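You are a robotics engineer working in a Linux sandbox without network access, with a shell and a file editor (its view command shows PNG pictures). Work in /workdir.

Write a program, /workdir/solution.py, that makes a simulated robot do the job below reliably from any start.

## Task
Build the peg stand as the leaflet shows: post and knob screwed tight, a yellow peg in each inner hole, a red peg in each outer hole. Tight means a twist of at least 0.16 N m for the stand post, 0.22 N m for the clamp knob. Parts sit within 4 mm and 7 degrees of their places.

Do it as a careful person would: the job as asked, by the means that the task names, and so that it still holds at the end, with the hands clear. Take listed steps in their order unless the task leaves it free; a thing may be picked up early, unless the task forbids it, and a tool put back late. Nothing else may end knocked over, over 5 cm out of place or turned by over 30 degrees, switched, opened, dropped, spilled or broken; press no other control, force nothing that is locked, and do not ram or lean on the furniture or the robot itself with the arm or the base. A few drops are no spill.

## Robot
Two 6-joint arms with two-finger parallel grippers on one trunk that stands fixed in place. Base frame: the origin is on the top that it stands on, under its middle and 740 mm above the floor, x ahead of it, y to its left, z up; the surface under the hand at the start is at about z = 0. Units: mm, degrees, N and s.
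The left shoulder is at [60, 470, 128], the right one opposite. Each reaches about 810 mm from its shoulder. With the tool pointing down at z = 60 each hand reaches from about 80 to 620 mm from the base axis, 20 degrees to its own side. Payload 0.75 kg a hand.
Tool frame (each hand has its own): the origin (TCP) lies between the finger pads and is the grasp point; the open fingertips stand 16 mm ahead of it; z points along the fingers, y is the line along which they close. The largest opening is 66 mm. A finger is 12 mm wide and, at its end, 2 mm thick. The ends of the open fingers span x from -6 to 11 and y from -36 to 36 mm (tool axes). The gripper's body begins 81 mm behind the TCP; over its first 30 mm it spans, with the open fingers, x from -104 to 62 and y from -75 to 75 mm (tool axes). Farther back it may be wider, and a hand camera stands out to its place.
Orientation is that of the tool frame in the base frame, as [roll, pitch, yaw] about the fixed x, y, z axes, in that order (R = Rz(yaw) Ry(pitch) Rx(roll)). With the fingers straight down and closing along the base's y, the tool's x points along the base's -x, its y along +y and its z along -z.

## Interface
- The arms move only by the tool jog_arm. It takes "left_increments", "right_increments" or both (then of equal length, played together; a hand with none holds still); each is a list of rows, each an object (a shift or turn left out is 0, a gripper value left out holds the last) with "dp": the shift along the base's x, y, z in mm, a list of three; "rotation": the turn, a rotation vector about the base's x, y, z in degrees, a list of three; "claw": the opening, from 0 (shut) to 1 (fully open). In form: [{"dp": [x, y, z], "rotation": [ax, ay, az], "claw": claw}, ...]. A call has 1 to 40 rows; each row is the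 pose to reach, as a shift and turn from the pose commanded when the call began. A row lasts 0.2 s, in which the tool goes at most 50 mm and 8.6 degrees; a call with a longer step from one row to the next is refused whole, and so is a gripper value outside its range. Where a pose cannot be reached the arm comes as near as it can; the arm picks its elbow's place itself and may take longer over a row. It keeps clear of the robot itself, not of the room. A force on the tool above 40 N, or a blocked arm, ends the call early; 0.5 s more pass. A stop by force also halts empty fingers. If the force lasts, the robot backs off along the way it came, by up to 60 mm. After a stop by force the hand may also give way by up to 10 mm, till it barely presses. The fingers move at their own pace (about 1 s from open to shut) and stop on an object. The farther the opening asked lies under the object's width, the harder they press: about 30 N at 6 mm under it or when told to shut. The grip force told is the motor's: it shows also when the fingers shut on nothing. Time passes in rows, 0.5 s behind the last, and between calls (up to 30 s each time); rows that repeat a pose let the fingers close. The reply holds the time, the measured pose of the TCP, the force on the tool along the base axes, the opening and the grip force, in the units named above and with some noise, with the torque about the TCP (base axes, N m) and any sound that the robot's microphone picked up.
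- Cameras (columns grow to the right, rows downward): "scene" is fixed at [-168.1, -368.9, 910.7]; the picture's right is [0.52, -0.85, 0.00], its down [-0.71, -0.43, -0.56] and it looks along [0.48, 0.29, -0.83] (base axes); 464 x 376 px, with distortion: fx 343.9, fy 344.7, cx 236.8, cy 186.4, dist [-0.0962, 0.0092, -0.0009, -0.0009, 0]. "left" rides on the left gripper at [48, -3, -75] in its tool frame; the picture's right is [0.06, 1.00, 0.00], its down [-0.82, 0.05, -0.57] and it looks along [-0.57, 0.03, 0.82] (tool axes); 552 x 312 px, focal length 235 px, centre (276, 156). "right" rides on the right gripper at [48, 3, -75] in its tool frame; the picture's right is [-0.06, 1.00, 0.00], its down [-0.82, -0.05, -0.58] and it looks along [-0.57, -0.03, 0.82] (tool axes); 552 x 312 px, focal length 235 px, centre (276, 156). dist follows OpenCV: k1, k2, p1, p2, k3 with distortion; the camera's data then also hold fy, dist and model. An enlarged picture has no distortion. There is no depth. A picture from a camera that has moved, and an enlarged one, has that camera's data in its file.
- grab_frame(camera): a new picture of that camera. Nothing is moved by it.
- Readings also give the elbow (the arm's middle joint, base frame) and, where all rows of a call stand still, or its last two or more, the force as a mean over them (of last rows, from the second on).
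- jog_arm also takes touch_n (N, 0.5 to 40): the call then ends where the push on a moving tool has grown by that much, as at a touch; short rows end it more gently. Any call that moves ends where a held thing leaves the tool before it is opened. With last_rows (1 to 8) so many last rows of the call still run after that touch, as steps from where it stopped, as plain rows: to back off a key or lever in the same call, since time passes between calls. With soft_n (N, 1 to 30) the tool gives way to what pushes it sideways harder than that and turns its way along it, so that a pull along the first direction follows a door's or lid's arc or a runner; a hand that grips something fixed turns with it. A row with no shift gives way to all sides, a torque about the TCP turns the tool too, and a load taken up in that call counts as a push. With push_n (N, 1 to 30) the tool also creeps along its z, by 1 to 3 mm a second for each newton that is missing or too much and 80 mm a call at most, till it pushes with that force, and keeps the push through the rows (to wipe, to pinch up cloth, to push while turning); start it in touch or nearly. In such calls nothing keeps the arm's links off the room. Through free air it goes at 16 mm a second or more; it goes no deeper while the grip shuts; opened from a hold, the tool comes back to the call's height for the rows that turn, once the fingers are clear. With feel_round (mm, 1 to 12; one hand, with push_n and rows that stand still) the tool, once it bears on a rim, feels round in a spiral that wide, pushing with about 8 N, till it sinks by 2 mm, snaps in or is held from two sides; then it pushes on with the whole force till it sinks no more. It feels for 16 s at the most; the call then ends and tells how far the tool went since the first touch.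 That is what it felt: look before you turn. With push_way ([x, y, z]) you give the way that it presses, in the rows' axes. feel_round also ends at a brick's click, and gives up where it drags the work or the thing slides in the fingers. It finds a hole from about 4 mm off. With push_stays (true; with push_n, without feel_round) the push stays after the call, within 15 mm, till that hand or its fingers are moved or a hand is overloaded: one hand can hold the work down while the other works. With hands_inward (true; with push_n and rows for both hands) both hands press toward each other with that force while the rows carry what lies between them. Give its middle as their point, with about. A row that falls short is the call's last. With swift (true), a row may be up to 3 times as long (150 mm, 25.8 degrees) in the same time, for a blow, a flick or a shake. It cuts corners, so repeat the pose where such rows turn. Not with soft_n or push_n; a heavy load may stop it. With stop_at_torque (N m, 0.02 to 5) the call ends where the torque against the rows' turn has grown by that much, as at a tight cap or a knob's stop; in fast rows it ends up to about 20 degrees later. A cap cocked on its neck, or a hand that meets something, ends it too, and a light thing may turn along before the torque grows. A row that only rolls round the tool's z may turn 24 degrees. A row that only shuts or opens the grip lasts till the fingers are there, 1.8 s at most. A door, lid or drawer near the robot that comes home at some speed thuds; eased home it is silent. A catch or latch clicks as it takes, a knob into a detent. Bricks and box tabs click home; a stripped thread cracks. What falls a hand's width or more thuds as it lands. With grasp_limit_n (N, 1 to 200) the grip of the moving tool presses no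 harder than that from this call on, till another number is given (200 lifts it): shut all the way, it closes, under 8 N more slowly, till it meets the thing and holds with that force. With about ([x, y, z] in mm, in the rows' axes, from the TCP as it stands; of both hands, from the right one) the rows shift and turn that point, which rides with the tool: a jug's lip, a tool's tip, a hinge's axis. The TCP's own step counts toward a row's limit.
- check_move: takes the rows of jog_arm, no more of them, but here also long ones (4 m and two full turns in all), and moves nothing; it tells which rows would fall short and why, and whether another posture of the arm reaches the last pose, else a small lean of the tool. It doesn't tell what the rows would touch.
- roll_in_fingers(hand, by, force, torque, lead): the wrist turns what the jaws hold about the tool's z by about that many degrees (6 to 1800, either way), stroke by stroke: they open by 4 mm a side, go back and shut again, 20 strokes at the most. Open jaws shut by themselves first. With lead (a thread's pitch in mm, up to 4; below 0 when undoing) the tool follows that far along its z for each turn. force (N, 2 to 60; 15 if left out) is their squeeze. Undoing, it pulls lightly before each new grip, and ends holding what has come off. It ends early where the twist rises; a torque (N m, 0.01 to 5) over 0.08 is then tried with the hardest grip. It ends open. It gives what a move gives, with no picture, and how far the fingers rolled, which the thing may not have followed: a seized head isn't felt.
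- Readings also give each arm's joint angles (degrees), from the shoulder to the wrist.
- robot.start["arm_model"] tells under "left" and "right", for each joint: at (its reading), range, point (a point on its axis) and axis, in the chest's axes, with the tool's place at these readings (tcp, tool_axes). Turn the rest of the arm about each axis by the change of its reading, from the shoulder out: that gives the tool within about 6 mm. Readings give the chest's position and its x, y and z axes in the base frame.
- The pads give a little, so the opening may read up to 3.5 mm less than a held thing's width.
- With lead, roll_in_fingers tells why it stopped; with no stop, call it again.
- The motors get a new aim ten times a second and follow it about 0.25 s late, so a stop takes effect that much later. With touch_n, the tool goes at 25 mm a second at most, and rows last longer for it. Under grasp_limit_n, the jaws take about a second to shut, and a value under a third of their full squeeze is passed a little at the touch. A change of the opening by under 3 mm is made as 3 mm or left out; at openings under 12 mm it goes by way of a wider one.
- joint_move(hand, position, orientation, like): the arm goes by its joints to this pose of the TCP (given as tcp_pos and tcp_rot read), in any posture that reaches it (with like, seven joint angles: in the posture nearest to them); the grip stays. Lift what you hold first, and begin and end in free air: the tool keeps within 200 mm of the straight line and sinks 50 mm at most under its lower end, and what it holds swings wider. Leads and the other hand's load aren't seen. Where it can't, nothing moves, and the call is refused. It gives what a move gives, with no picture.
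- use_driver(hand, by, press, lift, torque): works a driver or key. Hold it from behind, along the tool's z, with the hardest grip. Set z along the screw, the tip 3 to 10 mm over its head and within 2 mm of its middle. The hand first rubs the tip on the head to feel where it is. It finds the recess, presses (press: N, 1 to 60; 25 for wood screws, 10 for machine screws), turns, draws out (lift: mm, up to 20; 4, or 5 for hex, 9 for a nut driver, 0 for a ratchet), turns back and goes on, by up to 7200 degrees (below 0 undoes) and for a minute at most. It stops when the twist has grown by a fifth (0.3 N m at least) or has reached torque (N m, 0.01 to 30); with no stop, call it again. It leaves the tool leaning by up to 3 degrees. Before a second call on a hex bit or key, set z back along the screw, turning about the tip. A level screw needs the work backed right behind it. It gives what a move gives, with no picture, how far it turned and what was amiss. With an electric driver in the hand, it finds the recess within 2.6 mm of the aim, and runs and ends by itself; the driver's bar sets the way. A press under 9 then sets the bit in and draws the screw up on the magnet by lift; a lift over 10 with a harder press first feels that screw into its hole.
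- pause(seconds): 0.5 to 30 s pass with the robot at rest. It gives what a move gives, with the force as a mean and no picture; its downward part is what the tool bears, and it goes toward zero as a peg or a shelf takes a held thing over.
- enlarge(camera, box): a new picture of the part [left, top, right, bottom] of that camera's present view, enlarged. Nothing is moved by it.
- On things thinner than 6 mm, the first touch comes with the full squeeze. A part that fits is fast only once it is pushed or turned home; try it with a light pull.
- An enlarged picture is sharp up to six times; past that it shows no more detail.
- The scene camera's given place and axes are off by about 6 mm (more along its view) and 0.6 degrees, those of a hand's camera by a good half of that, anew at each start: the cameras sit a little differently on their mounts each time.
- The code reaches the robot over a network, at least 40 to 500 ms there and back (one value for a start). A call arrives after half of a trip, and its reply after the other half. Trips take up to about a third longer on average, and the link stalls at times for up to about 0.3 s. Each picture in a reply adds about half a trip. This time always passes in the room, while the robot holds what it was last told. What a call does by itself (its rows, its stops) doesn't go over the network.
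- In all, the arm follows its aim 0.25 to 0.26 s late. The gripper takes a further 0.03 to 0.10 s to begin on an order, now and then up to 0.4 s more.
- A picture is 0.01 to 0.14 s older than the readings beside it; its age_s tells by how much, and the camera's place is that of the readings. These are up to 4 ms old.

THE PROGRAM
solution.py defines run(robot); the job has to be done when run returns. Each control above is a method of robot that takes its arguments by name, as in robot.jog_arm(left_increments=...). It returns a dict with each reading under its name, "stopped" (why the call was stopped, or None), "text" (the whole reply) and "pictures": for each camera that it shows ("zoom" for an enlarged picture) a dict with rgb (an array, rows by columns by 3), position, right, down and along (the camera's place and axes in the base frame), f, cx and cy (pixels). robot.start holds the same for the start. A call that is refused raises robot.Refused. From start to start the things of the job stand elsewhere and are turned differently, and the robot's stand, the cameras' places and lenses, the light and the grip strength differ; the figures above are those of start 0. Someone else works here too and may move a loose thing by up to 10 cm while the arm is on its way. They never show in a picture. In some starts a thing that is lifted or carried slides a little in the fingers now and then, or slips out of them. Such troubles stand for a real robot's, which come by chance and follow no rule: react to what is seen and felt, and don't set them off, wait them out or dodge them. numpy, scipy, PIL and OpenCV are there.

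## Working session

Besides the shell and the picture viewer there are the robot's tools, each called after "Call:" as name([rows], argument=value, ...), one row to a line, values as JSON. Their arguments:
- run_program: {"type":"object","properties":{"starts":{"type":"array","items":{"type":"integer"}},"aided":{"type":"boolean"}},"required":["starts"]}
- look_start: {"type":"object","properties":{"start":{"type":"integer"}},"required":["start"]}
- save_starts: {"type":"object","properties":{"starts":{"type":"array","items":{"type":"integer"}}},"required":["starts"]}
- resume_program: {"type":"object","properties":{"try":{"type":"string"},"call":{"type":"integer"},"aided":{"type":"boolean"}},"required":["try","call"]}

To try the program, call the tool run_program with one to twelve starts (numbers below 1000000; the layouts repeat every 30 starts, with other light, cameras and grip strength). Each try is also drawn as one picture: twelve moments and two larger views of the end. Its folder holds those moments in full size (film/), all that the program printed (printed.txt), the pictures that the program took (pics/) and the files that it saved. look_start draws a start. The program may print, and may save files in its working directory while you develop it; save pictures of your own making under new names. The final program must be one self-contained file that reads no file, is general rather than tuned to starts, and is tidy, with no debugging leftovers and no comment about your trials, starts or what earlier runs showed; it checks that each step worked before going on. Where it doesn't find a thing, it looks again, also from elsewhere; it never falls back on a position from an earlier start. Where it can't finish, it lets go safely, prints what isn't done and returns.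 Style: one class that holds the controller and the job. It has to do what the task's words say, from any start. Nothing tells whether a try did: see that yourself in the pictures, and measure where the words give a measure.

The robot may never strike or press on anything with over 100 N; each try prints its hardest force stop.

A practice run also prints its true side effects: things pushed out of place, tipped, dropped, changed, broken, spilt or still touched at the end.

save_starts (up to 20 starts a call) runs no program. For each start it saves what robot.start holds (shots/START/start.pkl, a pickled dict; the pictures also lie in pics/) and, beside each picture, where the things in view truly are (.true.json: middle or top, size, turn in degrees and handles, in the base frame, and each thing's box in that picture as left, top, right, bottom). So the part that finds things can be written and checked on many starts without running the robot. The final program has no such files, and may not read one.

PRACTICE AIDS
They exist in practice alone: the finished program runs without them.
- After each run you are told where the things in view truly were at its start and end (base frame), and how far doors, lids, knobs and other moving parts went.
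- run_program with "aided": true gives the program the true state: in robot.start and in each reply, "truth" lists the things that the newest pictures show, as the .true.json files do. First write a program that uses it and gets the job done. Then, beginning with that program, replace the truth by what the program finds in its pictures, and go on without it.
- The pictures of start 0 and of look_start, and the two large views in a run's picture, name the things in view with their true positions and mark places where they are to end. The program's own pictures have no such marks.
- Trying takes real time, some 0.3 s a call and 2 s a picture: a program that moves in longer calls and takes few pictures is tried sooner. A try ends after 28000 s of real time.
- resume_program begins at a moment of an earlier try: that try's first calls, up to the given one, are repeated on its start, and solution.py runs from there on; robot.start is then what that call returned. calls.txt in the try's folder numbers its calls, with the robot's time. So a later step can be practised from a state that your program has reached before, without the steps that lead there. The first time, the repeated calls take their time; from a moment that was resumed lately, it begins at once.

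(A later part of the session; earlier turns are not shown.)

Call:
run_program(starts=[180,181,183,184,185,186,187,191,193,195,196,197], aided=true)

```text
start 180: the program ran to its end; ended at 1513 s after 826 calls; force stops 0; side effects: none; picture: runs/048_start180/film.png
truly, at the start (base frame, mm): weighted foot middle [202.0, -34.0, 28.0], turned 25.0 degrees; arm hub middle [485.0, -193.0, 25.0], turned 166.0 degrees; peg arm middle [205.0, 163.0, 10.0], turned -53.0 degrees; yellow hanging peg middle [211.0, -197.0, 46.0], turned -96.0 degrees; red hanging peg middle [200.0, -296.0, 46.0], turned -96.0 degrees; peg arm middle [311.0, 236.0, 27.0], turned -96.0 degrees; yellow hanging peg middle [270.0, -254.0, 46.0], turned -96.0 degrees; red hanging peg middle [206.0, -246.0, 46.0], turned -96.0 degrees; peg arm middle [370.0, 230.0, 27.0], turned -96.0 degrees; yellow hanging peg middle [259.0, -353.0, 46.0], turned -96.0 degrees; red hanging peg middle [276.0, -204.0, 46.0], turned -96.0 degrees; peg arm middle [431.0, 296.0, 17.0], turned 85.0 degrees; yellow hanging peg middle [194.0, -346.0, 46.0], turned -96.0 degrees; red hanging peg middle [265.0, -303.0, 46.0], turned -96.0 degrees; stand post middle [412.0, -165.0, 22.0], turned -158.0 degrees; clamp knob middle [381.0, -296.0, 18.0], turned -96.0 degrees
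truly, at the end (base frame, mm): weighted foot middle [258.0, -28.0, 28.0], turned 16.0 degrees; arm hub middle [258.0, -28.0, 251.0], turned -137.0 degrees; peg arm middle [203.0, -84.0, 252.0], turned -134.0 degrees; yellow hanging peg middle [314.0, 22.0, 243.0], turned -135.0 degrees; red hanging peg middle [169.0, -118.0, 243.0], turned 46.0 degrees; peg arm middle [206.0, 31.0, 251.0], turned 131.0 degrees; yellow hanging peg middle [209.0, 29.0, 243.0], turned 133.0 degrees; red hanging peg middle [353.0, 57.0, 242.0], turned -139.0 degrees; peg arm middle [317.0, 24.0, 252.0], turned 41.0 degrees; yellow hanging peg middle [309.0, -84.0, 243.0], turned 133.0 degrees; red hanging peg middle [344.0, -122.0, 242.0], turned -47.0 degrees; peg arm middle [311.0, -87.0, 252.0], turned -48.0 degrees; yellow hanging peg middle [206.0, -81.0, 243.0], turned 47.0 degrees; red hanging peg middle [174.0, 68.0, 241.0], turned 133.0 degrees; stand post middle [258.0, -28.0, 157.0], turned -108.0 degrees; clamp knob middle [258.0, -28.0, 278.0], turned 61.0 degrees
The peg stand is built.

start 181: the program ran to its end; ended at 1488 s after 859 calls; force stops 0; side effects: none; picture: runs/048_start181/film.png
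truly, at the start (base frame, mm): weighted foot middle [199.0, -18.0, 28.0], turned -123.0 degrees; arm hub middle [455.0, -13.0, 25.0], turned -59.0 degrees; peg arm middle [273.0, 253.0, 27.0], turned -100.0 degrees; yellow hanging peg middle [208.0, -184.0, 46.0], turned -100.0 degrees; red hanging peg middle [191.0, -282.0, 46.0], turned -100.0 degrees; peg arm middle [332.0, 243.0, 27.0], turned -100.0 degrees; yellow hanging peg middle [264.0, -244.0, 46.0], turned -100.0 degrees; red hanging peg middle [200.0, -233.0, 46.0], turned -100.0 degrees; peg arm middle [391.0, 233.0, 27.0], turned -100.0 degrees; yellow hanging peg middle [247.0, -343.0, 46.0], turned -100.0 degrees; red hanging peg middle [272.0, -195.0, 46.0], turned -100.0 degrees; peg arm middle [508.0, 306.0, 14.0], turned 30.0 degrees; yellow hanging peg middle [183.0, -332.0, 46.0], turned -100.0 degrees; red hanging peg middle [255.0, -293.0, 46.0], turned -100.0 degrees; stand post middle [498.0, -140.0, 19.0], turned 92.0 degrees; clamp knob middle [372.0, -293.0, 18.0], turned -100.0 degrees
truly, at the end (base frame, mm): weighted foot middle [270.0, -35.0, 28.0], turned -137.0 degrees; arm hub middle [270.0, -35.0, 251.0], turned -66.0 degrees; peg arm middle [238.0, 37.0, 251.0], turned 114.0 degrees; yellow hanging peg middle [203.0, -68.0, 242.0], turned -153.0 degrees; red hanging peg middle [157.0, -91.0, 242.0], turned 28.0 degrees; peg arm middle [200.0, -70.0, 251.0], turned -153.0 degrees; yellow hanging peg middle [239.0, 34.0, 243.0], turned 115.0 degrees; red hanging peg middle [218.0, 81.0, 241.0], turned -65.0 degrees; peg arm middle [342.0, -3.0, 252.0], turned 24.0 degrees; yellow hanging peg middle [301.0, -103.0, 244.0], turned 114.0 degrees; red hanging peg middle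 [322.0, -151.0, 241.0], turned -67.0 degrees; peg arm middle [303.0, -107.0, 252.0], turned -66.0 degrees; yellow hanging peg middle [340.0, -4.0, 244.0], turned 22.0 degrees; red hanging peg middle [386.0, 16.0, 241.0], turned -156.0 degrees; stand post middle [270.0, -35.0, 157.0], turned -152.0 degrees; clamp knob middle [270.0, -35.0, 278.0], turned 50.0 degrees
The peg stand is built.

start 183: the program ran to its end; ended at 1376 s after 789 calls; force stops 1, the hardest at 48 N; side effects: none; picture: runs/048_start183/film.png
truly, at the start (base frame, mm): weighted foot middle [197.0, -5.0, 28.0], turned 35.0 degrees; arm hub middle [393.0, -97.0, 25.0], turned 71.0 degrees; peg arm middle [250.0, 288.0, 27.0], turned -80.0 degrees; yellow hanging peg middle [164.0, -161.0, 46.0], turned -104.0 degrees; red hanging peg middle [141.0, -258.0, 46.0], turned -104.0 degrees; peg arm middle [316.0, 257.0, 27.0], turned -104.0 degrees; yellow hanging peg middle [216.0, -225.0, 46.0], turned -104.0 degrees; red hanging peg middle [153.0, -209.0, 46.0], turned -104.0 degrees; peg arm middle [374.0, 243.0, 27.0], turned -104.0 degrees; yellow hanging peg middle [192.0, -322.0, 46.0], turned -104.0 degrees; red hanging peg middle [227.0, -176.0, 46.0], turned -104.0 degrees; peg arm middle [477.0, 322.0, 11.0], turned 91.0 degrees; yellow hanging peg middle [129.0, -307.0, 46.0], turned -104.0 degrees; red hanging peg middle [204.0, -273.0, 46.0], turned -104.0 degrees; stand post middle [455.0, -132.0, 20.0], turned 93.0 degrees; clamp knob middle [268.0, -271.0, 18.0], turned -88.0 degrees
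truly, at the end (base frame, mm): weighted foot middle [230.0, -18.0, 28.0], turned 42.0 degrees; arm hub middle [230.0, -18.0, 251.0], turned 33.0 degrees; peg arm middle [187.0, 48.0, 252.0], turned 123.0 degrees; yellow hanging peg middle [168.0, -59.0, 243.0], turned -147.0 degrees; red hanging peg middle [300.0, -125.0, 242.0], turned 123.0 degrees; peg arm middle [296.0, 25.0, 252.0], turned 33.0 degrees; yellow hanging peg middle [190.0, 45.0, 244.0], turned -56.0 degrees; red hanging peg middle [124.0, -88.0, 241.0], turned -148.0 degrees; peg arm middle [165.0, -62.0, 251.0], turned -146.0 degrees; yellow hanging peg middle [294.0, 23.0, 243.0], turned 34.0 degrees; red hanging peg middle [337.0, 52.0, 242.0], turned -146.0 degrees; peg arm middle [273.0, -84.0, 251.0], turned -57.0 degrees; yellow hanging peg middle [271.0, -81.0, 243.0], turned 123.0 degrees; red hanging peg middle [161.0, 88.0, 241.0], turned 123.0 degrees; stand post middle [230.0, -18.0, 157.0], turned -88.0 degrees; clamp knob middle [230.0, -18.0, 278.0], turned 149.0 degrees
Trying again: the arm 2 is not where it was.
Trying again: the left hand does not get to the arm 2.
Trying again: the left hand does not get to the arm 2.
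Trying again: the arm 1 lies otherwise than planned.
The peg stand is built.

start 184: the program ran to its end; ended at 1485 s after 860 calls; force stops 0; side effects: none; picture: runs/048_start184/film.png
truly, at the start (base frame, mm): weighted foot middle [250.0, 10.0, 28.0], turned -13.0 degrees; arm hub middle [385.0, -78.0, 25.0], turned -171.0 degrees; peg arm middle [206.0, 201.0, 21.0], turned -163.0 degrees; yellow hanging peg middle [200.0, -200.0, 46.0], turned -99.0 degrees; red hanging peg middle [183.0, -299.0, 46.0], turned -99.0 degrees; peg arm middle [249.0, 310.0, 11.0], turned -154.0 degrees; yellow hanging peg middle [256.0, -260.0, 46.0], turned -99.0 degrees; red hanging peg middle [192.0, -250.0, 46.0], turned -99.0 degrees; peg arm middle [381.0, 217.0, 27.0], turned -99.0 degrees; yellow hanging peg middle [239.0, -359.0, 46.0], turned -99.0 degrees; red hanging peg middle [264.0, -211.0, 46.0], turned -99.0 degrees; peg arm middle [494.0, 261.0, 25.0], turned -155.0 degrees; yellow hanging peg middle [175.0, -348.0, 46.0], turned -99.0 degrees; red hanging peg middle [248.0, -310.0, 46.0], turned -99.0 degrees; stand post middle [320.0, -213.0, 22.0], turned -179.0 degrees; clamp knob middle [364.0, -309.0, 18.0], turned -99.0 degrees
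truly, at the end (base frame, mm): weighted foot middle [259.0, -27.0, 28.0], turned -19.0 degrees; arm hub middle [259.0, -27.0, 251.0], turned -152.0 degrees; peg arm middle [297.0, -95.0, 252.0], turned -60.0 degrees; yellow hanging peg middle [193.0, -63.0, 243.0], turned -150.0 degrees; red hanging peg middle [196.0, 83.0, 241.0], turned 120.0 degrees; peg arm middle [190.0, -65.0, 251.0], turned -151.0 degrees; yellow hanging peg middle [222.0, 39.0, 243.0], turned -61.0 degrees; red hanging peg middle [148.0, -88.0, 241.0], turned -150.0 degrees; peg arm middle [328.0, 11.0, 252.0], turned 28.0 degrees; yellow hanging peg middle [325.0, 9.0, 243.0], turned 28.0 degrees; red hanging peg middle [322.0, -137.0, 241.0], turned -61.0 degrees; peg arm middle [220.0, 42.0, 251.0], turned 120.0 degrees; yellow hanging peg middle [295.0, -92.0, 243.0], turned 121.0 degrees; red hanging peg middle [371.0, 33.0, 241.0], turned -150.0 degrees; stand post middle [259.0, -27.0, 157.0], turned -35.0 degrees; clamp knob middle [259.0, -27.0, 278.0], turned 57.0 degrees
The peg stand is built.

start 185: the program ran to its end; ended at 1524 s after 859 calls; force stops 0; side effects: none; picture: runs/048_start185/film.png
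truly, at the start (base frame, mm): weighted foot middle [276.0, 23.0, 28.0], turned 44.0 degrees; arm hub middle [468.0, 104.0, 25.0], turned -177.0 degrees; peg arm middle [231.0, 179.0, 15.0], turned -7.0 degrees; yellow hanging peg middle [180.0, -150.0, 46.0], turned -94.0 degrees; red hanging peg middle [172.0, -249.0, 46.0], turned -94.0 degrees; peg arm middle [187.0, 269.0, 22.0], turned 26.0 degrees; yellow hanging peg middle [241.0, -204.0, 46.0], turned -94.0 degrees; red hanging peg middle [176.0, -199.0, 46.0], turned -94.0 degrees; peg arm middle [304.0, 378.0, 15.0], turned 175.0 degrees; yellow hanging peg middle [234.0, -304.0, 46.0], turned -94.0 degrees; red hanging peg middle [245.0, -154.0, 46.0], turned -94.0 degrees; peg arm middle [422.0, 319.0, 22.0], turned -117.0 degrees; yellow hanging peg middle [169.0, -299.0, 46.0], turned -94.0 degrees; red hanging peg middle [237.0, -254.0, 46.0], turned -94.0 degrees; stand post middle [434.0, -86.0, 21.0], turned -90.0 degrees; clamp knob middle [353.0, -242.0, 18.0], turned -94.0 degrees
truly, at the end (base frame, mm): weighted foot middle [218.0, -22.0, 28.0], turned 49.0 degrees; arm hub middle [218.0, -22.0, 251.0], turned 97.0 degrees; peg arm middle [226.0, -100.0, 251.0], turned -85.0 degrees; yellow hanging peg middle [144.0, -30.0, 243.0], turned 6.0 degrees; red hanging peg middle [173.0, -257.0, 46.0], turned -94.0 degrees; peg arm middle [297.0, -14.0, 252.0], turned 5.0 degrees; yellow hanging peg middle [209.0, 52.0, 243.0], turned -83.0 degrees; red hanging peg middle [369.0, -219.0, 18.0], turned 9.0 degrees; peg arm middle [208.0, 57.0, 252.0], turned 98.0 degrees; yellow hanging peg middle [293.0, -15.0, 242.0], turned -175.0 degrees; red hanging peg middle [230.0, -148.0, 241.0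], turned -83.0 degrees; peg arm middle [140.0, -31.0, 252.0], turned -174.0 degrees; yellow hanging peg middle [226.0, -96.0, 243.0], turned 99.0 degrees; red hanging peg middle [237.0, -261.0, 46.0], turned -94.0 degrees; stand post middle [218.0, -22.0, 157.0], turned -112.0 degrees; clamp knob middle [218.0, -22.0, 278.0], turned 69.0 degrees
Trying again: no way to change the grip on the red 3.
Trying again: no way to change the grip on the red 3.
Trying again: no way to change the grip on the red 3.
Trying again: no room to put the red 3 down.
Trying again: the red 3 lies otherwise in the hand than planned.
Trying again: no way to change the grip on the red 3.
Trying again: no way to change the grip on the red 3.
Trying again: no room to put the red 3 down.
Trying again: the red 3 lies otherwise than planned.
Trying again: the red 3 is not where it was.
Trying again: the red 3 is not where it was.
Trying again: the red 3 lies otherwise than planned.
stopped

start 186: the program ran to its end; ended at 1508 s after 869 calls; force stops 0; side effects: none; picture: runs/048_start186/film.png
truly, at the start (base frame, mm): weighted foot middle [243.0, 96.0, 28.0], turned -155.0 degrees; arm hub middle [526.0, 120.0, 25.0], turned 95.0 degrees; peg arm middle [203.0, 272.0, 22.0], turned 34.0 degrees; yellow hanging peg middle [272.0, -91.0, 46.0], turned -85.0 degrees; red hanging peg middle [280.0, -190.0, 46.0], turned -85.0 degrees; peg arm middle [282.0, 354.0, 27.0], turned -85.0 degrees; yellow hanging peg middle [341.0, -135.0, 46.0], turned -85.0 degrees; red hanging peg middle [276.0, -140.0, 46.0], turned -85.0 degrees; peg arm middle [342.0, 359.0, 27.0], turned -85.0 degrees; yellow hanging peg middle [350.0, -234.0, 46.0], turned -85.0 degrees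; red hanging peg middle [336.0, -85.0, 46.0], turned -85.0 degrees; peg arm middle [444.0, 352.0, 25.0], turned -118.0 degrees; yellow hanging peg middle [285.0, -240.0, 46.0], turned -85.0 degrees; red hanging peg middle [345.0, -184.0, 46.0], turned -85.0 degrees; stand post middle [509.0, 35.0, 19.0], turned 83.0 degrees; clamp knob middle [410.0, -145.0, 18.0], turned -106.0 degrees
truly, at the end (base frame, mm): weighted foot middle [265.0, 28.0, 28.0], turned -153.0 degrees; arm hub middle [265.0, 28.0, 251.0], turned 113.0 degrees; peg arm middle [338.0, 57.0, 252.0], turned 21.0 degrees; yellow hanging peg middle [236.0, 97.0, 242.0], turned -65.0 degrees; red hanging peg middle [149.0, -22.0, 242.0], turned -158.0 degrees; peg arm middle [234.0, 101.0, 251.0], turned 113.0 degrees; yellow hanging peg middle [292.0, -42.0, 243.0], turned -71.0 degrees; red hanging peg middle [309.0, -91.0, 243.0], turned -71.0 degrees; peg arm middle [193.0, -3.0, 251.0], turned -156.0 degrees; yellow hanging peg middle [334.0, 56.0, 243.0], turned -157.0 degrees; red hanging peg middle [383.0, 76.0, 242.0], turned -156.0 degrees; peg arm middle [292.0, -46.0, 252.0], turned -70.0 degrees; yellow hanging peg middle [196.0, -2.0, 242.0], turned 24.0 degrees; red hanging peg middle [215.0, 144.0, 241.0], turned -68.0 degrees; stand post middle [265.0, 28.0, 157.0], turned 114.0 degrees; clamp knob middle [265.0, 28.0, 278.0], turned 150.0 degrees
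The peg stand is built.

start 187: the program ran to its end; ended at 1876 s after 915 calls; force stops 0; side effects: none; picture: runs/048_start187/film.png
truly, at the start (base frame, mm): weighted foot middle [271.0, 61.0, 28.0], turned 42.0 degrees; arm hub middle [532.0, -161.0, 25.0], turned 110.0 degrees; peg arm middle [238.0, 334.0, 27.0], turned -91.0 degrees; yellow hanging peg middle [250.0, -141.0, 46.0], turned -90.0 degrees; red hanging peg middle [250.0, -241.0, 46.0], turned -90.0 degrees; peg arm middle [300.0, 301.0, 27.0], turned -90.0 degrees; yellow hanging peg middle [315.0, -191.0, 46.0], turned -90.0 degrees; red hanging peg middle [250.0, -191.0, 46.0], turned -90.0 degrees; peg arm middle [360.0, 301.0, 27.0], turned -90.0 degrees; yellow hanging peg middle [315.0, -291.0, 46.0], turned -90.0 degrees; red hanging peg middle [315.0, -141.0, 46.0], turned -90.0 degrees; peg arm middle [447.0, 334.0, 22.0], turned 90.0 degrees; yellow hanging peg middle [250.0, -291.0, 46.0], turned -90.0 degrees; red hanging peg middle [315.0, -241.0, 46.0], turned -90.0 degrees; stand post middle [447.0, -100.0, 22.0], turned -176.0 degrees; clamp knob middle [385.0, -229.0, 18.0], turned 123.0 degrees
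truly, at the end (base frame, mm): weighted foot middle [264.0, -24.0, 28.0], turned 39.0 degrees; arm hub middle [265.0, -24.0, 251.0], turned 38.0 degrees; peg arm middle [328.0, 23.0, 251.0], turned 36.0 degrees; yellow hanging peg middle [205.0, -70.0, 243.0], turned -142.0 degrees; red hanging peg middle [189.0, 78.0, 242.0], turned 128.0 degrees; peg arm middle [217.0, 39.0, 252.0], turned 127.0 degrees; yellow hanging peg middle [308.0, -85.0, 242.0], turned -54.0 degrees; red hanging peg middle [338.0, -127.0, 241.0], turned -54.0 degrees; peg arm middle [202.0, -72.0, 252.0], turned -142.0 degrees; yellow hanging peg middle [219.0, 36.0, 243.0], turned -55.0 degrees; red hanging peg middle [165.0, -102.0, 241.0], turned -140.0 degrees; peg arm middle [311.0, -88.0, 251.0], turned -55.0 degrees; yellow hanging peg middle [325.0, 21.0, 243.0], turned -141.0 degrees; red hanging peg middle [367.0, 52.0, 242.0], turned -144.0 degrees; stand post middle [264.0, -24.0, 157.0], turned 51.0 degrees; clamp knob middle [264.0, -24.0, 278.0], turned 14.0 degrees
Trying again: the post does not go in.
Trying again: the arm 4 is not where it was.
The peg stand is built.

start 191: the program ran to its end; ended at 1845 s after 850 calls; force stops 0; side effects: none; picture: runs/048_start191/film.png
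truly, at the start (base frame, mm): weighted foot middle [175.0, 26.0, 27.0], turned 110.0 degrees; arm hub middle [479.0, -3.0, 25.0], turned -28.0 degrees; peg arm middle [204.0, 228.0, 23.0], turned -53.0 degrees; yellow hanging peg middle [219.0, -195.0, 46.0], turned -94.0 degrees; peg arm middle [301.0, 241.0, 27.0], turned -94.0 degrees; yellow hanging peg middle [281.0, -250.0, 46.0], turned -94.0 degrees; red hanging peg middle [216.0, -245.0, 46.0], turned -94.0 degrees; peg arm middle [338.0, 166.0, 26.0], turned 88.0 degrees; yellow hanging peg middle [273.0, -350.0, 46.0], turned -94.0 degrees; red hanging peg middle [284.0, -200.0, 46.0], turned -94.0 degrees; peg arm middle [497.0, 245.0, 15.0], turned 87.0 degrees; yellow hanging peg middle [209.0, -345.0, 46.0], turned -94.0 degrees; red hanging peg middle [277.0, -300.0, 46.0], turned -94.0 degrees; stand post middle [469.0, -120.0, 21.0], turned -114.0 degrees; clamp knob middle [393.0, -288.0, 18.0], turned -94.0 degrees; yellow t-shirt middle [373.0, 552.0, 32.0], its own corners (two of the hem, then the upper outer ends) [[375.0, 632.0, 1.0], [378.0, 559.0, 1.0], [272.0, 511.0, 1.0], [454.0, 602.0, 1.0]], the middle of its top edge [344.0, 470.0, 5.0], 20% lying open
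truly, at the end (base frame, mm): weighted foot middle [254.0, -30.0, 28.0], turned 115.0 degrees; arm hub middle [254.0, -30.0, 251.0], turned -59.0 degrees; peg arm middle [294.0, -98.0, 251.0], turned -59.0 degrees; yellow hanging peg middle [292.0, -94.0, 242.0], turned -59.0 degrees; red hanging peg middle [319.0, -140.0, 241.0], turned 120.0 degrees; peg arm middle [187.0, -70.0, 251.0], turned -149.0 degrees; yellow hanging peg middle [216.0, 34.0, 242.0], turned -61.0 degrees; red hanging peg middle [145.0, -95.0, 242.0], turned -151.0 degrees; peg arm middle [322.0, 11.0, 252.0], turned 31.0 degrees; yellow hanging peg middle [190.0, -68.0, 242.0], turned -149.0 degrees; red hanging peg middle [189.0, 79.0, 241.0], turned -59.0 degrees; peg arm middle [214.0, 37.0, 251.0], turned 121.0 degrees; yellow hanging peg middle [319.0, 8.0, 243.0], turned 31.0 degrees; red hanging peg middle [363.0, 36.0, 241.0], turned -148.0 degrees; stand post middle [254.0, -30.0, 157.0], turned -112.0 degrees; clamp knob middle [254.0, -30.0, 278.0], turned 153.0 degrees
The peg stand is built.

start 193: the program ran to its end; ended at 1681 s after 937 calls; force stops 0; side effects: none; picture: runs/048_start193/film.png
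truly, at the start (base frame, mm): weighted foot middle [285.0, -38.0, 28.0], turned 75.0 degrees; arm hub middle [446.0, -16.0, 25.0], turned 14.0 degrees; peg arm middle [140.0, 253.0, 15.0], turned -90.0 degrees; yellow hanging peg middle [231.0, -196.0, 46.0], turned -88.0 degrees; red hanging peg middle [234.0, -296.0, 46.0], turned -88.0 degrees; peg arm middle [277.0, 122.0, 15.0], turned 1.0 degrees; yellow hanging peg middle [298.0, -244.0, 46.0], turned -88.0 degrees; red hanging peg middle [233.0, -246.0, 46.0], turned -88.0 degrees; peg arm middle [463.0, 287.0, 15.0], turned 129.0 degrees; yellow hanging peg middle [301.0, -344.0, 46.0], turned -88.0 degrees; red hanging peg middle [296.0, -194.0, 46.0], turned -88.0 degrees; peg arm middle [351.0, 289.0, 26.0], turned -55.0 degrees; yellow hanging peg middle [236.0, -346.0, 46.0], turned -88.0 degrees; red hanging peg middle [299.0, -294.0, 46.0], turned -88.0 degrees; stand post middle [460.0, -101.0, 21.0], turned -75.0 degrees; clamp knob middle [414.0, -270.0, 18.0], turned -88.0 degrees
truly, at the end (base frame, mm): weighted foot middle [255.0, -43.0, 28.0], turned 75.0 degrees; arm hub middle [255.0, -42.0, 251.0], turned -62.0 degrees; peg arm middle [186.0, -81.0, 251.0], turned -150.0 degrees; yellow hanging peg middle [290.0, -108.0, 243.0], turned -62.0 degrees; red hanging peg middle [191.0, 67.0, 241.0], turned 122.0 degrees; peg arm middle [325.0, -7.0, 251.0], turned 26.0 degrees; yellow hanging peg middle [190.0, -79.0, 243.0], turned -149.0 degrees; red hanging peg middle [145.0, -105.0, 241.0], turned -150.0 degrees; peg arm middle [215.0, 26.0, 251.0], turned 121.0 degrees; yellow hanging peg middle [217.0, 23.0, 242.0], turned -60.0 degrees; red hanging peg middle [316.0, -154.0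, 242.0], turned -63.0 degrees; peg arm middle [292.0, -111.0, 252.0], turned -62.0 degrees; yellow hanging peg middle [322.0, -9.0, 243.0], turned 25.0 degrees; red hanging peg middle [369.0, 13.0, 241.0], turned -154.0 degrees; stand post middle [255.0, -43.0, 157.0], turned -123.0 degrees; clamp knob middle [255.0, -43.0, 278.0], turned 176.0 degrees
Trying again: the arm 4 lies otherwise than planned.
The peg stand is built.

start 195: the program ran to its end; ended at 1723 s after 926 calls; force stops 0; side effects: none; picture: runs/048_start195/film.png
truly, at the start (base frame, mm): weighted foot middle [309.0, -19.0, 28.0], turned -25.0 degrees; arm hub middle [483.0, 18.0, 25.0], turned 128.0 degrees; peg arm middle [207.0, 283.0, 11.0], turned 173.0 degrees; yellow hanging peg middle [257.0, -169.0, 46.0], turned -92.0 degrees; red hanging peg middle [254.0, -269.0, 46.0], turned -92.0 degrees; peg arm middle [525.0, 289.0, 15.0], turned 102.0 degrees; yellow hanging peg middle [321.0, -221.0, 46.0], turned -92.0 degrees; red hanging peg middle [256.0, -219.0, 46.0], turned -92.0 degrees; peg arm middle [413.0, 306.0, 26.0], turned -165.0 degrees; yellow hanging peg middle [318.0, -321.0, 46.0], turned -92.0 degrees; red hanging peg middle [322.0, -171.0, 46.0], turned -92.0 degrees; peg arm middle [303.0, 173.0, 15.0], turned 179.0 degrees; yellow hanging peg middle [253.0, -319.0, 46.0], turned -92.0 degrees; red hanging peg middle [319.0, -271.0, 46.0], turned -92.0 degrees; stand post middle [370.0, -178.0, 131.0], turned 3.0 degrees; clamp knob middle [421.0, -245.0, 18.0], turned 103.0 degrees
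truly, at the end (base frame, mm): weighted foot middle [283.0, -47.0, 28.0], turned -31.0 degrees; arm hub middle [283.0, -47.0, 251.0], turned 124.0 degrees; peg arm middle [348.0, -3.0, 252.0], turned 34.0 degrees; yellow hanging peg middle [324.0, -109.0, 243.0], turned -55.0 degrees; red hanging peg middle [354.0, -152.0, 243.0], turned 123.0 degrees; peg arm middle [239.0, 19.0, 251.0], turned 124.0 degrees; yellow hanging peg middle [220.0, -87.0, 244.0], turned -151.0 degrees; red hanging peg middle [176.0, -115.0, 241.0], turned -150.0 degrees; peg arm middle [216.0, -89.0, 251.0], turned -148.0 degrees; yellow hanging peg middle [241.0, 16.0, 242.0], turned -59.0 degrees; red hanging peg middle [212.0, 59.0, 241.0], turned -55.0 degrees; peg arm middle [326.0, -112.0, 252.0], turned -56.0 degrees; yellow hanging peg middle [345.0, -5.0, 243.0], turned 33.0 degrees; red hanging peg middle [388.0, 24.0, 241.0], turned -146.0 degrees; stand post middle [283.0, -47.0, 157.0], turned 12.0 degrees; clamp knob middle [283.0, -47.0, 278.0], turned 47.0 degrees
Trying again: the knob is not where it was.
Trying again: the yellow 2 is not where it was.
Trying again: the yellow 1 is not where it was.
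Trying again: the yellow 4 is not where it was.
Trying again: the yellow 3 is not where it was.
Trying again: the red 2 is not where it was.
Trying again: the red 3 is not where it was.
Trying again: the red 1 is not where it was.
Trying again: the red 4 lies otherwise than planned.
Trying again: the red 4 is not where it was.
The peg stand is built.

start 196: the program ran to its end; ended at 1876 s after 860 calls; force stops 0; side effects: none; picture: runs/048_start196/film.png
truly, at the start (base frame, mm): weighted foot middle [236.0, 37.0, 28.0], turned -50.0 degrees; arm hub middle [487.0, 27.0, 25.0], turned -32.0 degrees; peg arm middle [225.0, 212.0, 10.0], turned -3.0 degrees; yellow hanging peg middle [254.0, -131.0, 46.0], turned -92.0 degrees; red hanging peg middle [251.0, -231.0, 46.0], turned -92.0 degrees; peg arm middle [176.0, 320.0, 15.0], turned -70.0 degrees; yellow hanging peg middle [317.0, -182.0, 46.0], turned -92.0 degrees; red hanging peg middle [252.0, -181.0, 46.0], turned -92.0 degrees; peg arm middle [368.0, 353.0, 23.0], turned 67.0 degrees; yellow hanging peg middle [315.0, -282.0, 46.0], turned -92.0 degrees; red hanging peg middle [319.0, -132.0, 46.0], turned -92.0 degrees; peg arm middle [441.0, 372.0, 25.0], turned -96.0 degrees; yellow hanging peg middle [250.0, -281.0, 46.0], turned -92.0 degrees; red hanging peg middle [316.0, -232.0, 46.0], turned -92.0 degrees; stand post middle [520.0, -67.0, 20.0], turned 96.0 degrees; clamp knob middle [431.0, -216.0, 18.0], turned -92.0 degrees
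truly, at the end (base frame, mm): weighted foot middle [264.0, -15.0, 28.0], turned -54.0 degrees; arm hub middle [264.0, -15.0, 251.0], turned -56.0 degrees; peg arm middle [199.0, -59.0, 252.0], turned -146.0 degrees; yellow hanging peg middle [306.0, -77.0, 243.0], turned -55.0 degrees; red hanging peg middle [159.0, -86.0, 241.0], turned -152.0 degrees; peg arm middle [308.0, -80.0, 252.0], turned -56.0 degrees; yellow hanging peg middle [202.0, -57.0, 243.0], turned -148.0 degrees; red hanging peg middle [193.0, 91.0, 242.0], turned -52.0 degrees; peg arm middle [330.0, 28.0, 251.0], turned 33.0 degrees; yellow hanging peg middle [222.0, 48.0, 243.0], turned -57.0 degrees; red hanging peg middle [335.0, -120.0, 241.0], turned -58.0 degrees; peg arm middle [220.0, 50.0, 251.0], turned 125.0 degrees; yellow hanging peg middle [327.0, 25.0, 242.0], turned 35.0 degrees; red hanging peg middle [371.0, 55.0, 242.0], turned -146.0 degrees; stand post middle [264.0, -15.0, 157.0], turned -105.0 degrees; clamp knob middle [264.0, -15.0, 278.0], turned -170.0 degrees
The peg stand is built.

start 197: the program ran to its end; ended at 1902 s after 990 calls; force stops 0; side effects: none; picture: runs/048_start197/film.png
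truly, at the start (base frame, mm): weighted foot middle [234.0, 51.0, 28.0], turned -115.0 degrees; arm hub middle [536.0, -79.0, 23.0], turned -173.0 degrees; peg arm middle [220.0, 234.0, 10.0], turned -8.0 degrees; yellow hanging peg middle [233.0, -118.0, 46.0], turned -91.0 degrees; red hanging peg middle [232.0, -218.0, 46.0], turned -91.0 degrees; peg arm middle [479.0, 355.0, 15.0], turned -98.0 degrees; yellow hanging peg middle [298.0, -168.0, 46.0], turned -91.0 degrees; red hanging peg middle [233.0, -168.0, 46.0], turned -91.0 degrees; peg arm middle [304.0, 395.0, 25.0], turned -97.0 degrees; yellow hanging peg middle [297.0, -268.0, 46.0], turned -91.0 degrees; red hanging peg middle [298.0, -118.0, 46.0], turned -91.0 degrees; peg arm middle [408.0, 322.0, 27.0], turned -91.0 degrees; yellow hanging peg middle [232.0, -268.0, 46.0], turned -91.0 degrees; red hanging peg middle [297.0, -218.0, 46.0], turned -91.0 degrees; stand post middle [412.0, -67.0, 22.0], turned -45.0 degrees; clamp knob middle [412.0, -199.0, 18.0], turned -91.0 degrees
truly, at the end (base frame, mm): weighted foot middle [238.0, -4.0, 28.0], turned -115.0 degrees; arm hub middle [238.0, -4.0, 251.0], turned -147.0 degrees; peg arm middle [171.0, -45.0, 252.0], turned -150.0 degrees; yellow hanging peg middle [280.0, -67.0, 243.0], turned -55.0 degrees; red hanging peg middle [301.0, 38.0, 244.0], turned -146.0 degrees; peg arm middle [304.0, 39.0, 252.0], turned 34.0 degrees; yellow hanging peg middle [288.0, -222.0, 46.0], turned -90.0 degrees; red hanging peg middle [223.0, -222.0, 46.0], turned -90.0 degrees; peg arm middle [282.0, -70.0, 252.0], turned -56.0 degrees; yellow hanging peg middle [288.0, -322.0, 46.0], turned -90.0 degrees; red hanging peg middle [197.0, 58.0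, 243.0], turned -59.0 degrees; peg arm middle [195.0, 61.0, 252.0], turned 124.0 degrees; yellow hanging peg middle [223.0, -322.0, 46.0], turned -90.0 degrees; red hanging peg middle [174.0, -42.0, 243.0], turned -147.0 degrees; stand post middle [238.0, -4.0, 157.0], turned -125.0 degrees; clamp knob middle [238.0, -4.0, 278.0], turned -177.0 degrees
Trying again: the post is not where it was.
Trying again: the yellow 1 lies otherwise than planned.
Trying again: the yellow 1 lies otherwise in the hand than planned.
Trying again: the yellow 3 is not where it was.
Trying again: the yellow 3 is not where it was.
Trying again: the red 1 is not where it was.
Trying again: cannot find the red 1.
Trying again: cannot find the red 1.
Trying again: cannot find the red 1.
Trying again: cannot find the red 1.
Trying again: cannot find the red 1.
Trying again: cannot find the red 1.
stopped
```

View /workdir/runs/048_start197/film.png

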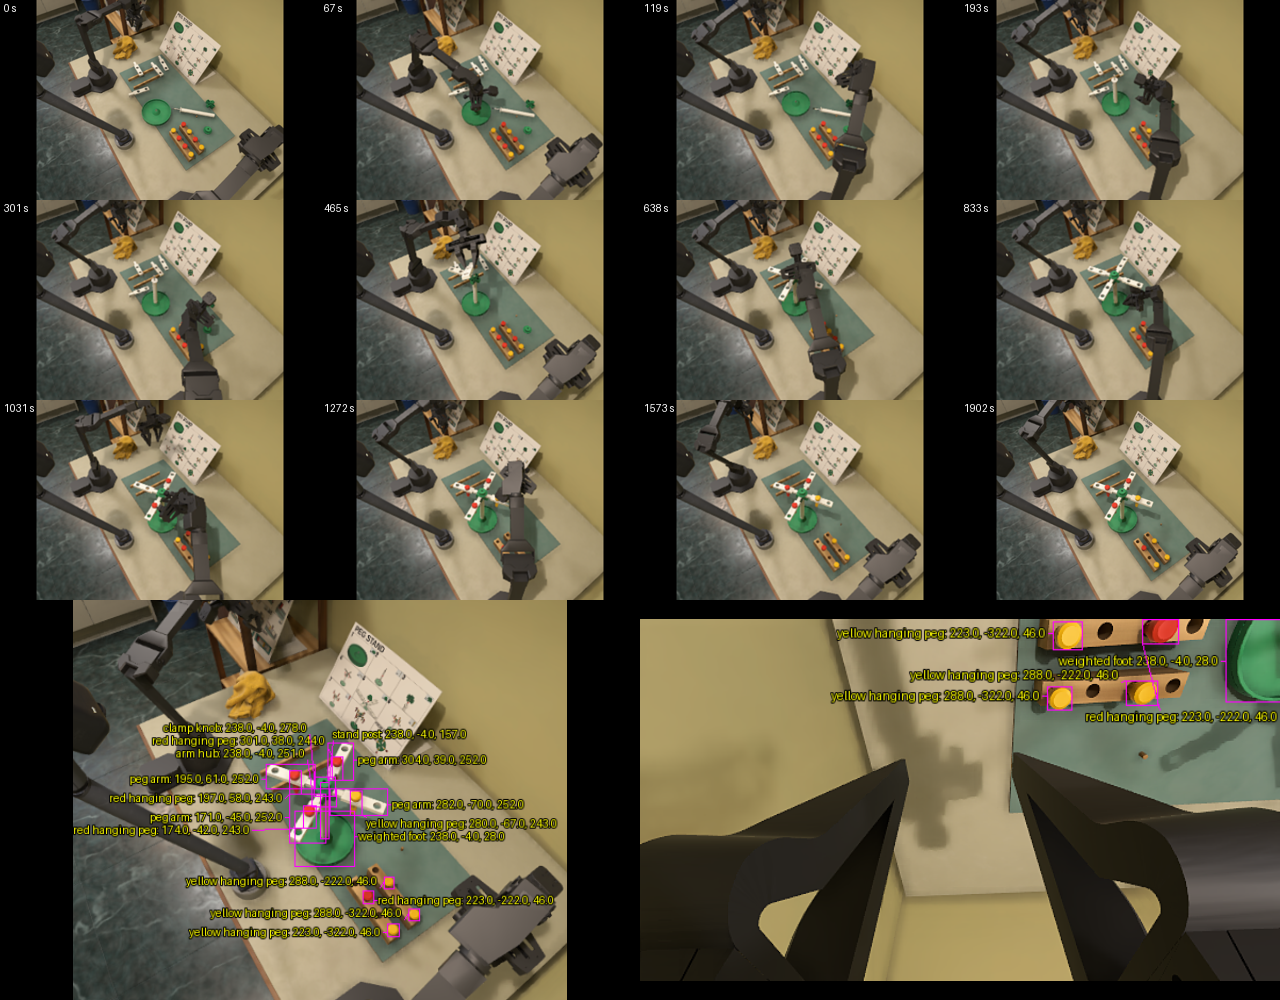

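```bash
cd /workdir; for s in 197 195 185; do echo == $s; grep -n -E "STEP|TROUBLE|PICK|INSERT" runs/048_start$s/log.txt | cut -c1-150 | tail -42; done
```

```text
== 197
641:[507 880s] PICK yellow 1 right cost 0.1 w 25 T [-0.9 -3.2 80.3] tilt 40
647:[513 896s] TROUBLE the yellow 1 lies otherwise than planned ['fit_part', 'pick', 'pick']
652:[515 896s] STEP fit_part ('yellow',)
653:[515 896s] PICK yellow 4 right cost 0.1 w 25 T [ 0.9 -3.2 80.3] tilt 40
667:[524 911s] INSERT yellow 4 right arm 1 0 cost 0.7
703:[546 943s] STEP fit_part ('yellow',)
704:[546 943s] PICK yellow 1 right cost 0.0 w 25 T [-1.5 -5.5 78.4] tilt 40
719:[558 966s] INSERT yellow 1 right arm 2 0 cost 0.4
729:[566 985s] TROUBLE the yellow 1 lies otherwise in the hand than planned ['fit_part', 'insert', 'insert', 'measure']
735:[569 986s] STEP fit_part ('yellow',)
736:[569 986s] INSERT yellow 1 right arm 3 0 cost 0.5
772:[592 1025s] STEP fit_part ('yellow',)
773:[592 1025s] PICK yellow 2 right cost 0.2 w 25 T [-1.5 -5.5 78.4] tilt 40
790:[607 1052s] INSERT yellow 2 right arm 2 0 cost 0.7
832:[636 1096s] STEP press_home ('yellow 2',)
856:[654 1133s] STEP fit_part ('yellow',)
857:[654 1133s] PICK yellow 3 right cost 0.0 w 25 T [-1.2 -4.6 79.3] tilt 30
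864:[660 1152s] TROUBLE the yellow 3 is not where it was ['fit_part', 'pick', 'pick', 'lose']
869:[662 1152s] STEP seek ('yellow 3', array([-122.5, -189.9]))
874:[665 1157s] STEP fit_part ('yellow',)
875:[665 1157s] PICK yellow 3 right cost 0.2 w 25 T [-0.  -5.6 78.4] tilt 40
883:[671 1169s] TROUBLE the yellow 3 is not where it was ['fit_part', 'pick', 'pick', 'lose']
889:[674 1171s] STEP seek ('yellow 3', array([-122.3, -239.2]))
894:[677 1176s] STEP fit_part ('yellow',)
895:[677 1176s] PICK yellow 3 right cost 0.1 w 25 T [-0.  -4.8 79.3] tilt 30
912:[689 1192s] INSERT yellow 3 right arm 4 0 cost 0.3
948:[712 1225s] STEP fit_part ('red',)
949:[712 1225s] PICK red 1 right cost 0.4 w 25 T [-8.1 -4.7 79.9] tilt 50
955:[721 1257s] TROUBLE the red 1 is not where it was ['fit_part', 'pick', 'pick', 'lose']
960:[723 1257s] STEP seek ('red 1', array([ -57.1, -190.1]))
998:[767 1367s] TROUBLE cannot find the red 1 ['seek']
1003:[769 1367s] STEP seek ('red 1', array([ -57.1, -190.1]))
1042:[810 1470s] TROUBLE cannot find the red 1 ['seek']
1047:[812 1470s] STEP seek ('red 1', array([ -57.1, -190.1]))
1086:[854 1576s] TROUBLE cannot find the red 1 ['seek']
1091:[856 1576s] STEP seek ('red 1', array([ -57.1, -190.1]))
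1130:[898 1683s] TROUBLE cannot find the red 1 ['seek']
1135:[900 1683s] STEP seek ('red 1', array([ -57.1, -190.1]))
1174:[943 1790s] TROUBLE cannot find the red 1 ['seek']
1179:[945 1790s] STEP seek ('red 1', array([ -57.1, -190.1]))
1218:[988 1900s] TROUBLE cannot find the red 1 ['seek']
1223:[990 1900s] STEP seek ('red 1', array([ -57.1, -190.1]))
== 195
821:[623 1154s] TROUBLE the yellow 3 is not where it was ['fit_part', 'pick', 'pick', 'lose']
826:[625 1154s] STEP seek ('yellow 3', array([-122.2, -189.4]))
831:[627 1159s] STEP fit_part ('yellow',)
832:[627 1159s] PICK yellow 3 right cost 0.0 w 25 T [-1.2 -4.6 79.3] tilt 30
847:[637 1173s] INSERT yellow 3 right arm 2 0 cost 0.2
882:[659 1208s] STEP press_home ('yellow 3',)
906:[677 1247s] STEP fit_part ('yellow',)
907:[677 1247s] PICK yellow 1 right cost 0.0 w 25 T [ 1.2 -4.6 79.3] tilt 30
922:[688 1266s] INSERT yellow 1 right arm 1 0 cost 0.1
957:[712 1310s] STEP fit_part ('red',)
958:[712 1310s] PICK red 2 right cost 0.1 w 25 T [ 2.2 -3.8 79.6] tilt 50
964:[719 1329s] TROUBLE the red 2 is not where it was ['fit_part', 'pick', 'pick', 'lose']
969:[721 1329s] STEP seek ('red 2', array([ -66.9, -295.2]))
974:[724 1340s] STEP fit_part ('red',)
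975:[724 1340s] PICK red 2 right cost 0.1 w 25 T [ 2.2 -3.8 79.6] tilt 50
989:[734 1360s] INSERT red 2 right arm 4 0 cost 0.6
1026:[757 1396s] STEP press_home ('red 2',)
1050:[774 1427s] STEP fit_part ('red',)
1051:[774 1427s] PICK red 3 right cost 0.2 w 25 T [-6.8  0.  76.2] tilt 60
1057:[779 1444s] TROUBLE the red 3 is not where it was ['fit_part', 'pick', 'pick', 'lose']
1062:[781 1444s] STEP seek ('red 3', array([-122.6, -238.5]))
1067:[785 1452s] STEP fit_part ('red',)
1068:[785 1452s] PICK red 1 right cost 0.2 w 25 T [-6.3  0.  77.4] tilt 50
1074:[790 1464s] TROUBLE the red 1 is not where it was ['fit_part', 'pick', 'pick', 'lose']
1079:[792 1464s] STEP seek ('red 1', array([ -57.3, -188.9]))
1084:[797 1476s] STEP fit_part ('red',)
1085:[797 1476s] PICK red 1 right cost 0.4 w 25 T [-6.1 -1.6 77.4] tilt 50
1099:[808 1496s] INSERT red 1 right arm 3 0 cost 0.8
1135:[830 1531s] STEP fit_part ('red',)
1136:[830 1531s] PICK red 3 right cost 0.0 w 25 T [-1.2 -4.6 79.3] tilt 30
1151:[844 1561s] INSERT red 3 right arm 2 0 cost 0.2
1182:[865 1600s] STEP fit_part ('red',)
1183:[865 1600s] PICK red 4 right cost 0.0 w 25 T [ 1.2 -4.6 79.3] tilt 30
1190:[873 1622s] TROUBLE the red 4 lies otherwise than planned ['fit_part', 'pick', 'pick']
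1196:[876 1625s] STEP fit_part ('red',)
1197:[876 1625s] PICK red 4 right cost 0.1 w 25 T [ 1.2 -4.6 79.3] tilt 30
1203:[882 1641s] TROUBLE the red 4 is not where it was ['fit_part', 'pick', 'pick', 'lose']
1208:[884 1641s] STEP seek ('red 4', array([-115.9, -281. ]))
1213:[886 1645s] STEP fit_part ('red',)
1214:[886 1645s] PICK red 4 right cost 0.1 w 25 T [ 1.2 -4.6 79.3] tilt 30
1228:[895 1658s] INSERT red 4 right arm 1 0 cost 0.1
1263:[920 1704s] STEP inspect (0,)
== 185
836:[665 1143s] PICK red 1 right cost 0.2 w 25 T [ 2.8 -4.9 78.4] tilt 40
851:[677 1168s] INSERT red 1 right arm 3 0 cost 0.6
882:[699 1200s] STEP fit_part ('red',)
883:[699 1200s] PICK red 3 right cost 0.2 w 25 T [-0.  -1.5 81. ] tilt 0
898:[713 1227s] TROUBLE no way to change the grip on the red 3 ['fit_part', 'regrip', 'change_of_grip']
905:[717 1236s] STEP fit_part ('red',)
906:[717 1236s] TROUBLE no way to change the grip on the red 3 ['fit_part', 'regrip', 'change_of_grip']
913:[721 1245s] STEP fit_part ('red',)
914:[721 1245s] TROUBLE no way to change the grip on the red 3 ['fit_part', 'regrip', 'change_of_grip']
920:[724 1253s] STEP put_aside ('right',)
921:[724 1253s] TROUBLE no room to put the red 3 down ['put_aside']
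927:[727 1256s] STEP put_aside ('right',)
937:[738 1277s] STEP seek ('red 3', array([ 105., -225.]))
942:[744 1284s] STEP fit_part ('red',)
943:[744 1284s] PICK red 3 right cost 0.0 w 25 T [-10.6   0.   71.4] tilt 80
965:[766 1336s] PICK red 3 right cost 0.0 w 25 T [-9.4  0.  79.9] tilt 50
979:[776 1352s] INSERT red 3 right arm 1 0 cost 0.1
989:[786 1378s] TROUBLE the red 3 lies otherwise in the hand than planned ['fit_part', 'insert', 'insert', 'measure']
995:[789 1379s] STEP fit_part ('red',)
997:[792 1389s] TROUBLE no way to change the grip on the red 3 ['fit_part', 'regrip', 'change_of_grip']
1003:[795 1395s] STEP fit_part ('red',)
1004:[795 1395s] TROUBLE no way to change the grip on the red 3 ['fit_part', 'regrip', 'change_of_grip']
1010:[798 1401s] STEP put_aside ('right',)
1011:[798 1401s] TROUBLE no room to put the red 3 down ['put_aside']
1017:[801 1402s] STEP put_aside ('right',)
1026:[808 1421s] STEP seek ('red 3', array([  75., -285.]))
1031:[811 1428s] STEP fit_part ('red',)
1032:[811 1428s] PICK red 3 right cost 0.3 w 25 T [-9.8  0.  73.2] tilt 70
1038:[814 1434s] TROUBLE the red 3 lies otherwise than planned ['fit_part', 'pick', 'pick']
1043:[816 1434s] STEP fit_part ('red',)
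1044:[816 1434s] PICK red 3 right cost 0.0 w 25 T [ 5.4 -9.4 70.4] tilt 70
1068:[833 1474s] PICK red 3 right cost 5.1 w 25 T [-10.3   0.   78.2] tilt 60
1074:[836 1477s] TROUBLE the red 3 is not where it was ['fit_part', 'regrip', 'pick', 'pick', 'lose']
1079:[838 1477s] STEP seek ('red 3', array([ 105., -285.]))
1084:[841 1486s] STEP fit_part ('red',)
1085:[841 1486s] PICK red 3 right cost 0.4 w 25 T [ 6.4 -1.7 70.7] tilt 80
1091:[847 1504s] TROUBLE the red 3 is not where it was ['fit_part', 'pick', 'pick', 'lose']
1096:[849 1504s] STEP seek ('red 3', array([  70.6, -237.7]))
1101:[851 1508s] STEP fit_part ('red',)
1102:[851 1508s] PICK red 3 right cost 0.2 w 25 T [-7.2  0.  67.7] tilt 80
1108:[856 1522s] TROUBLE the red 3 lies otherwise than planned ['fit_part', 'pick', 'pick']
1113:[858 1522s] STEP fit_part ('red',)
```

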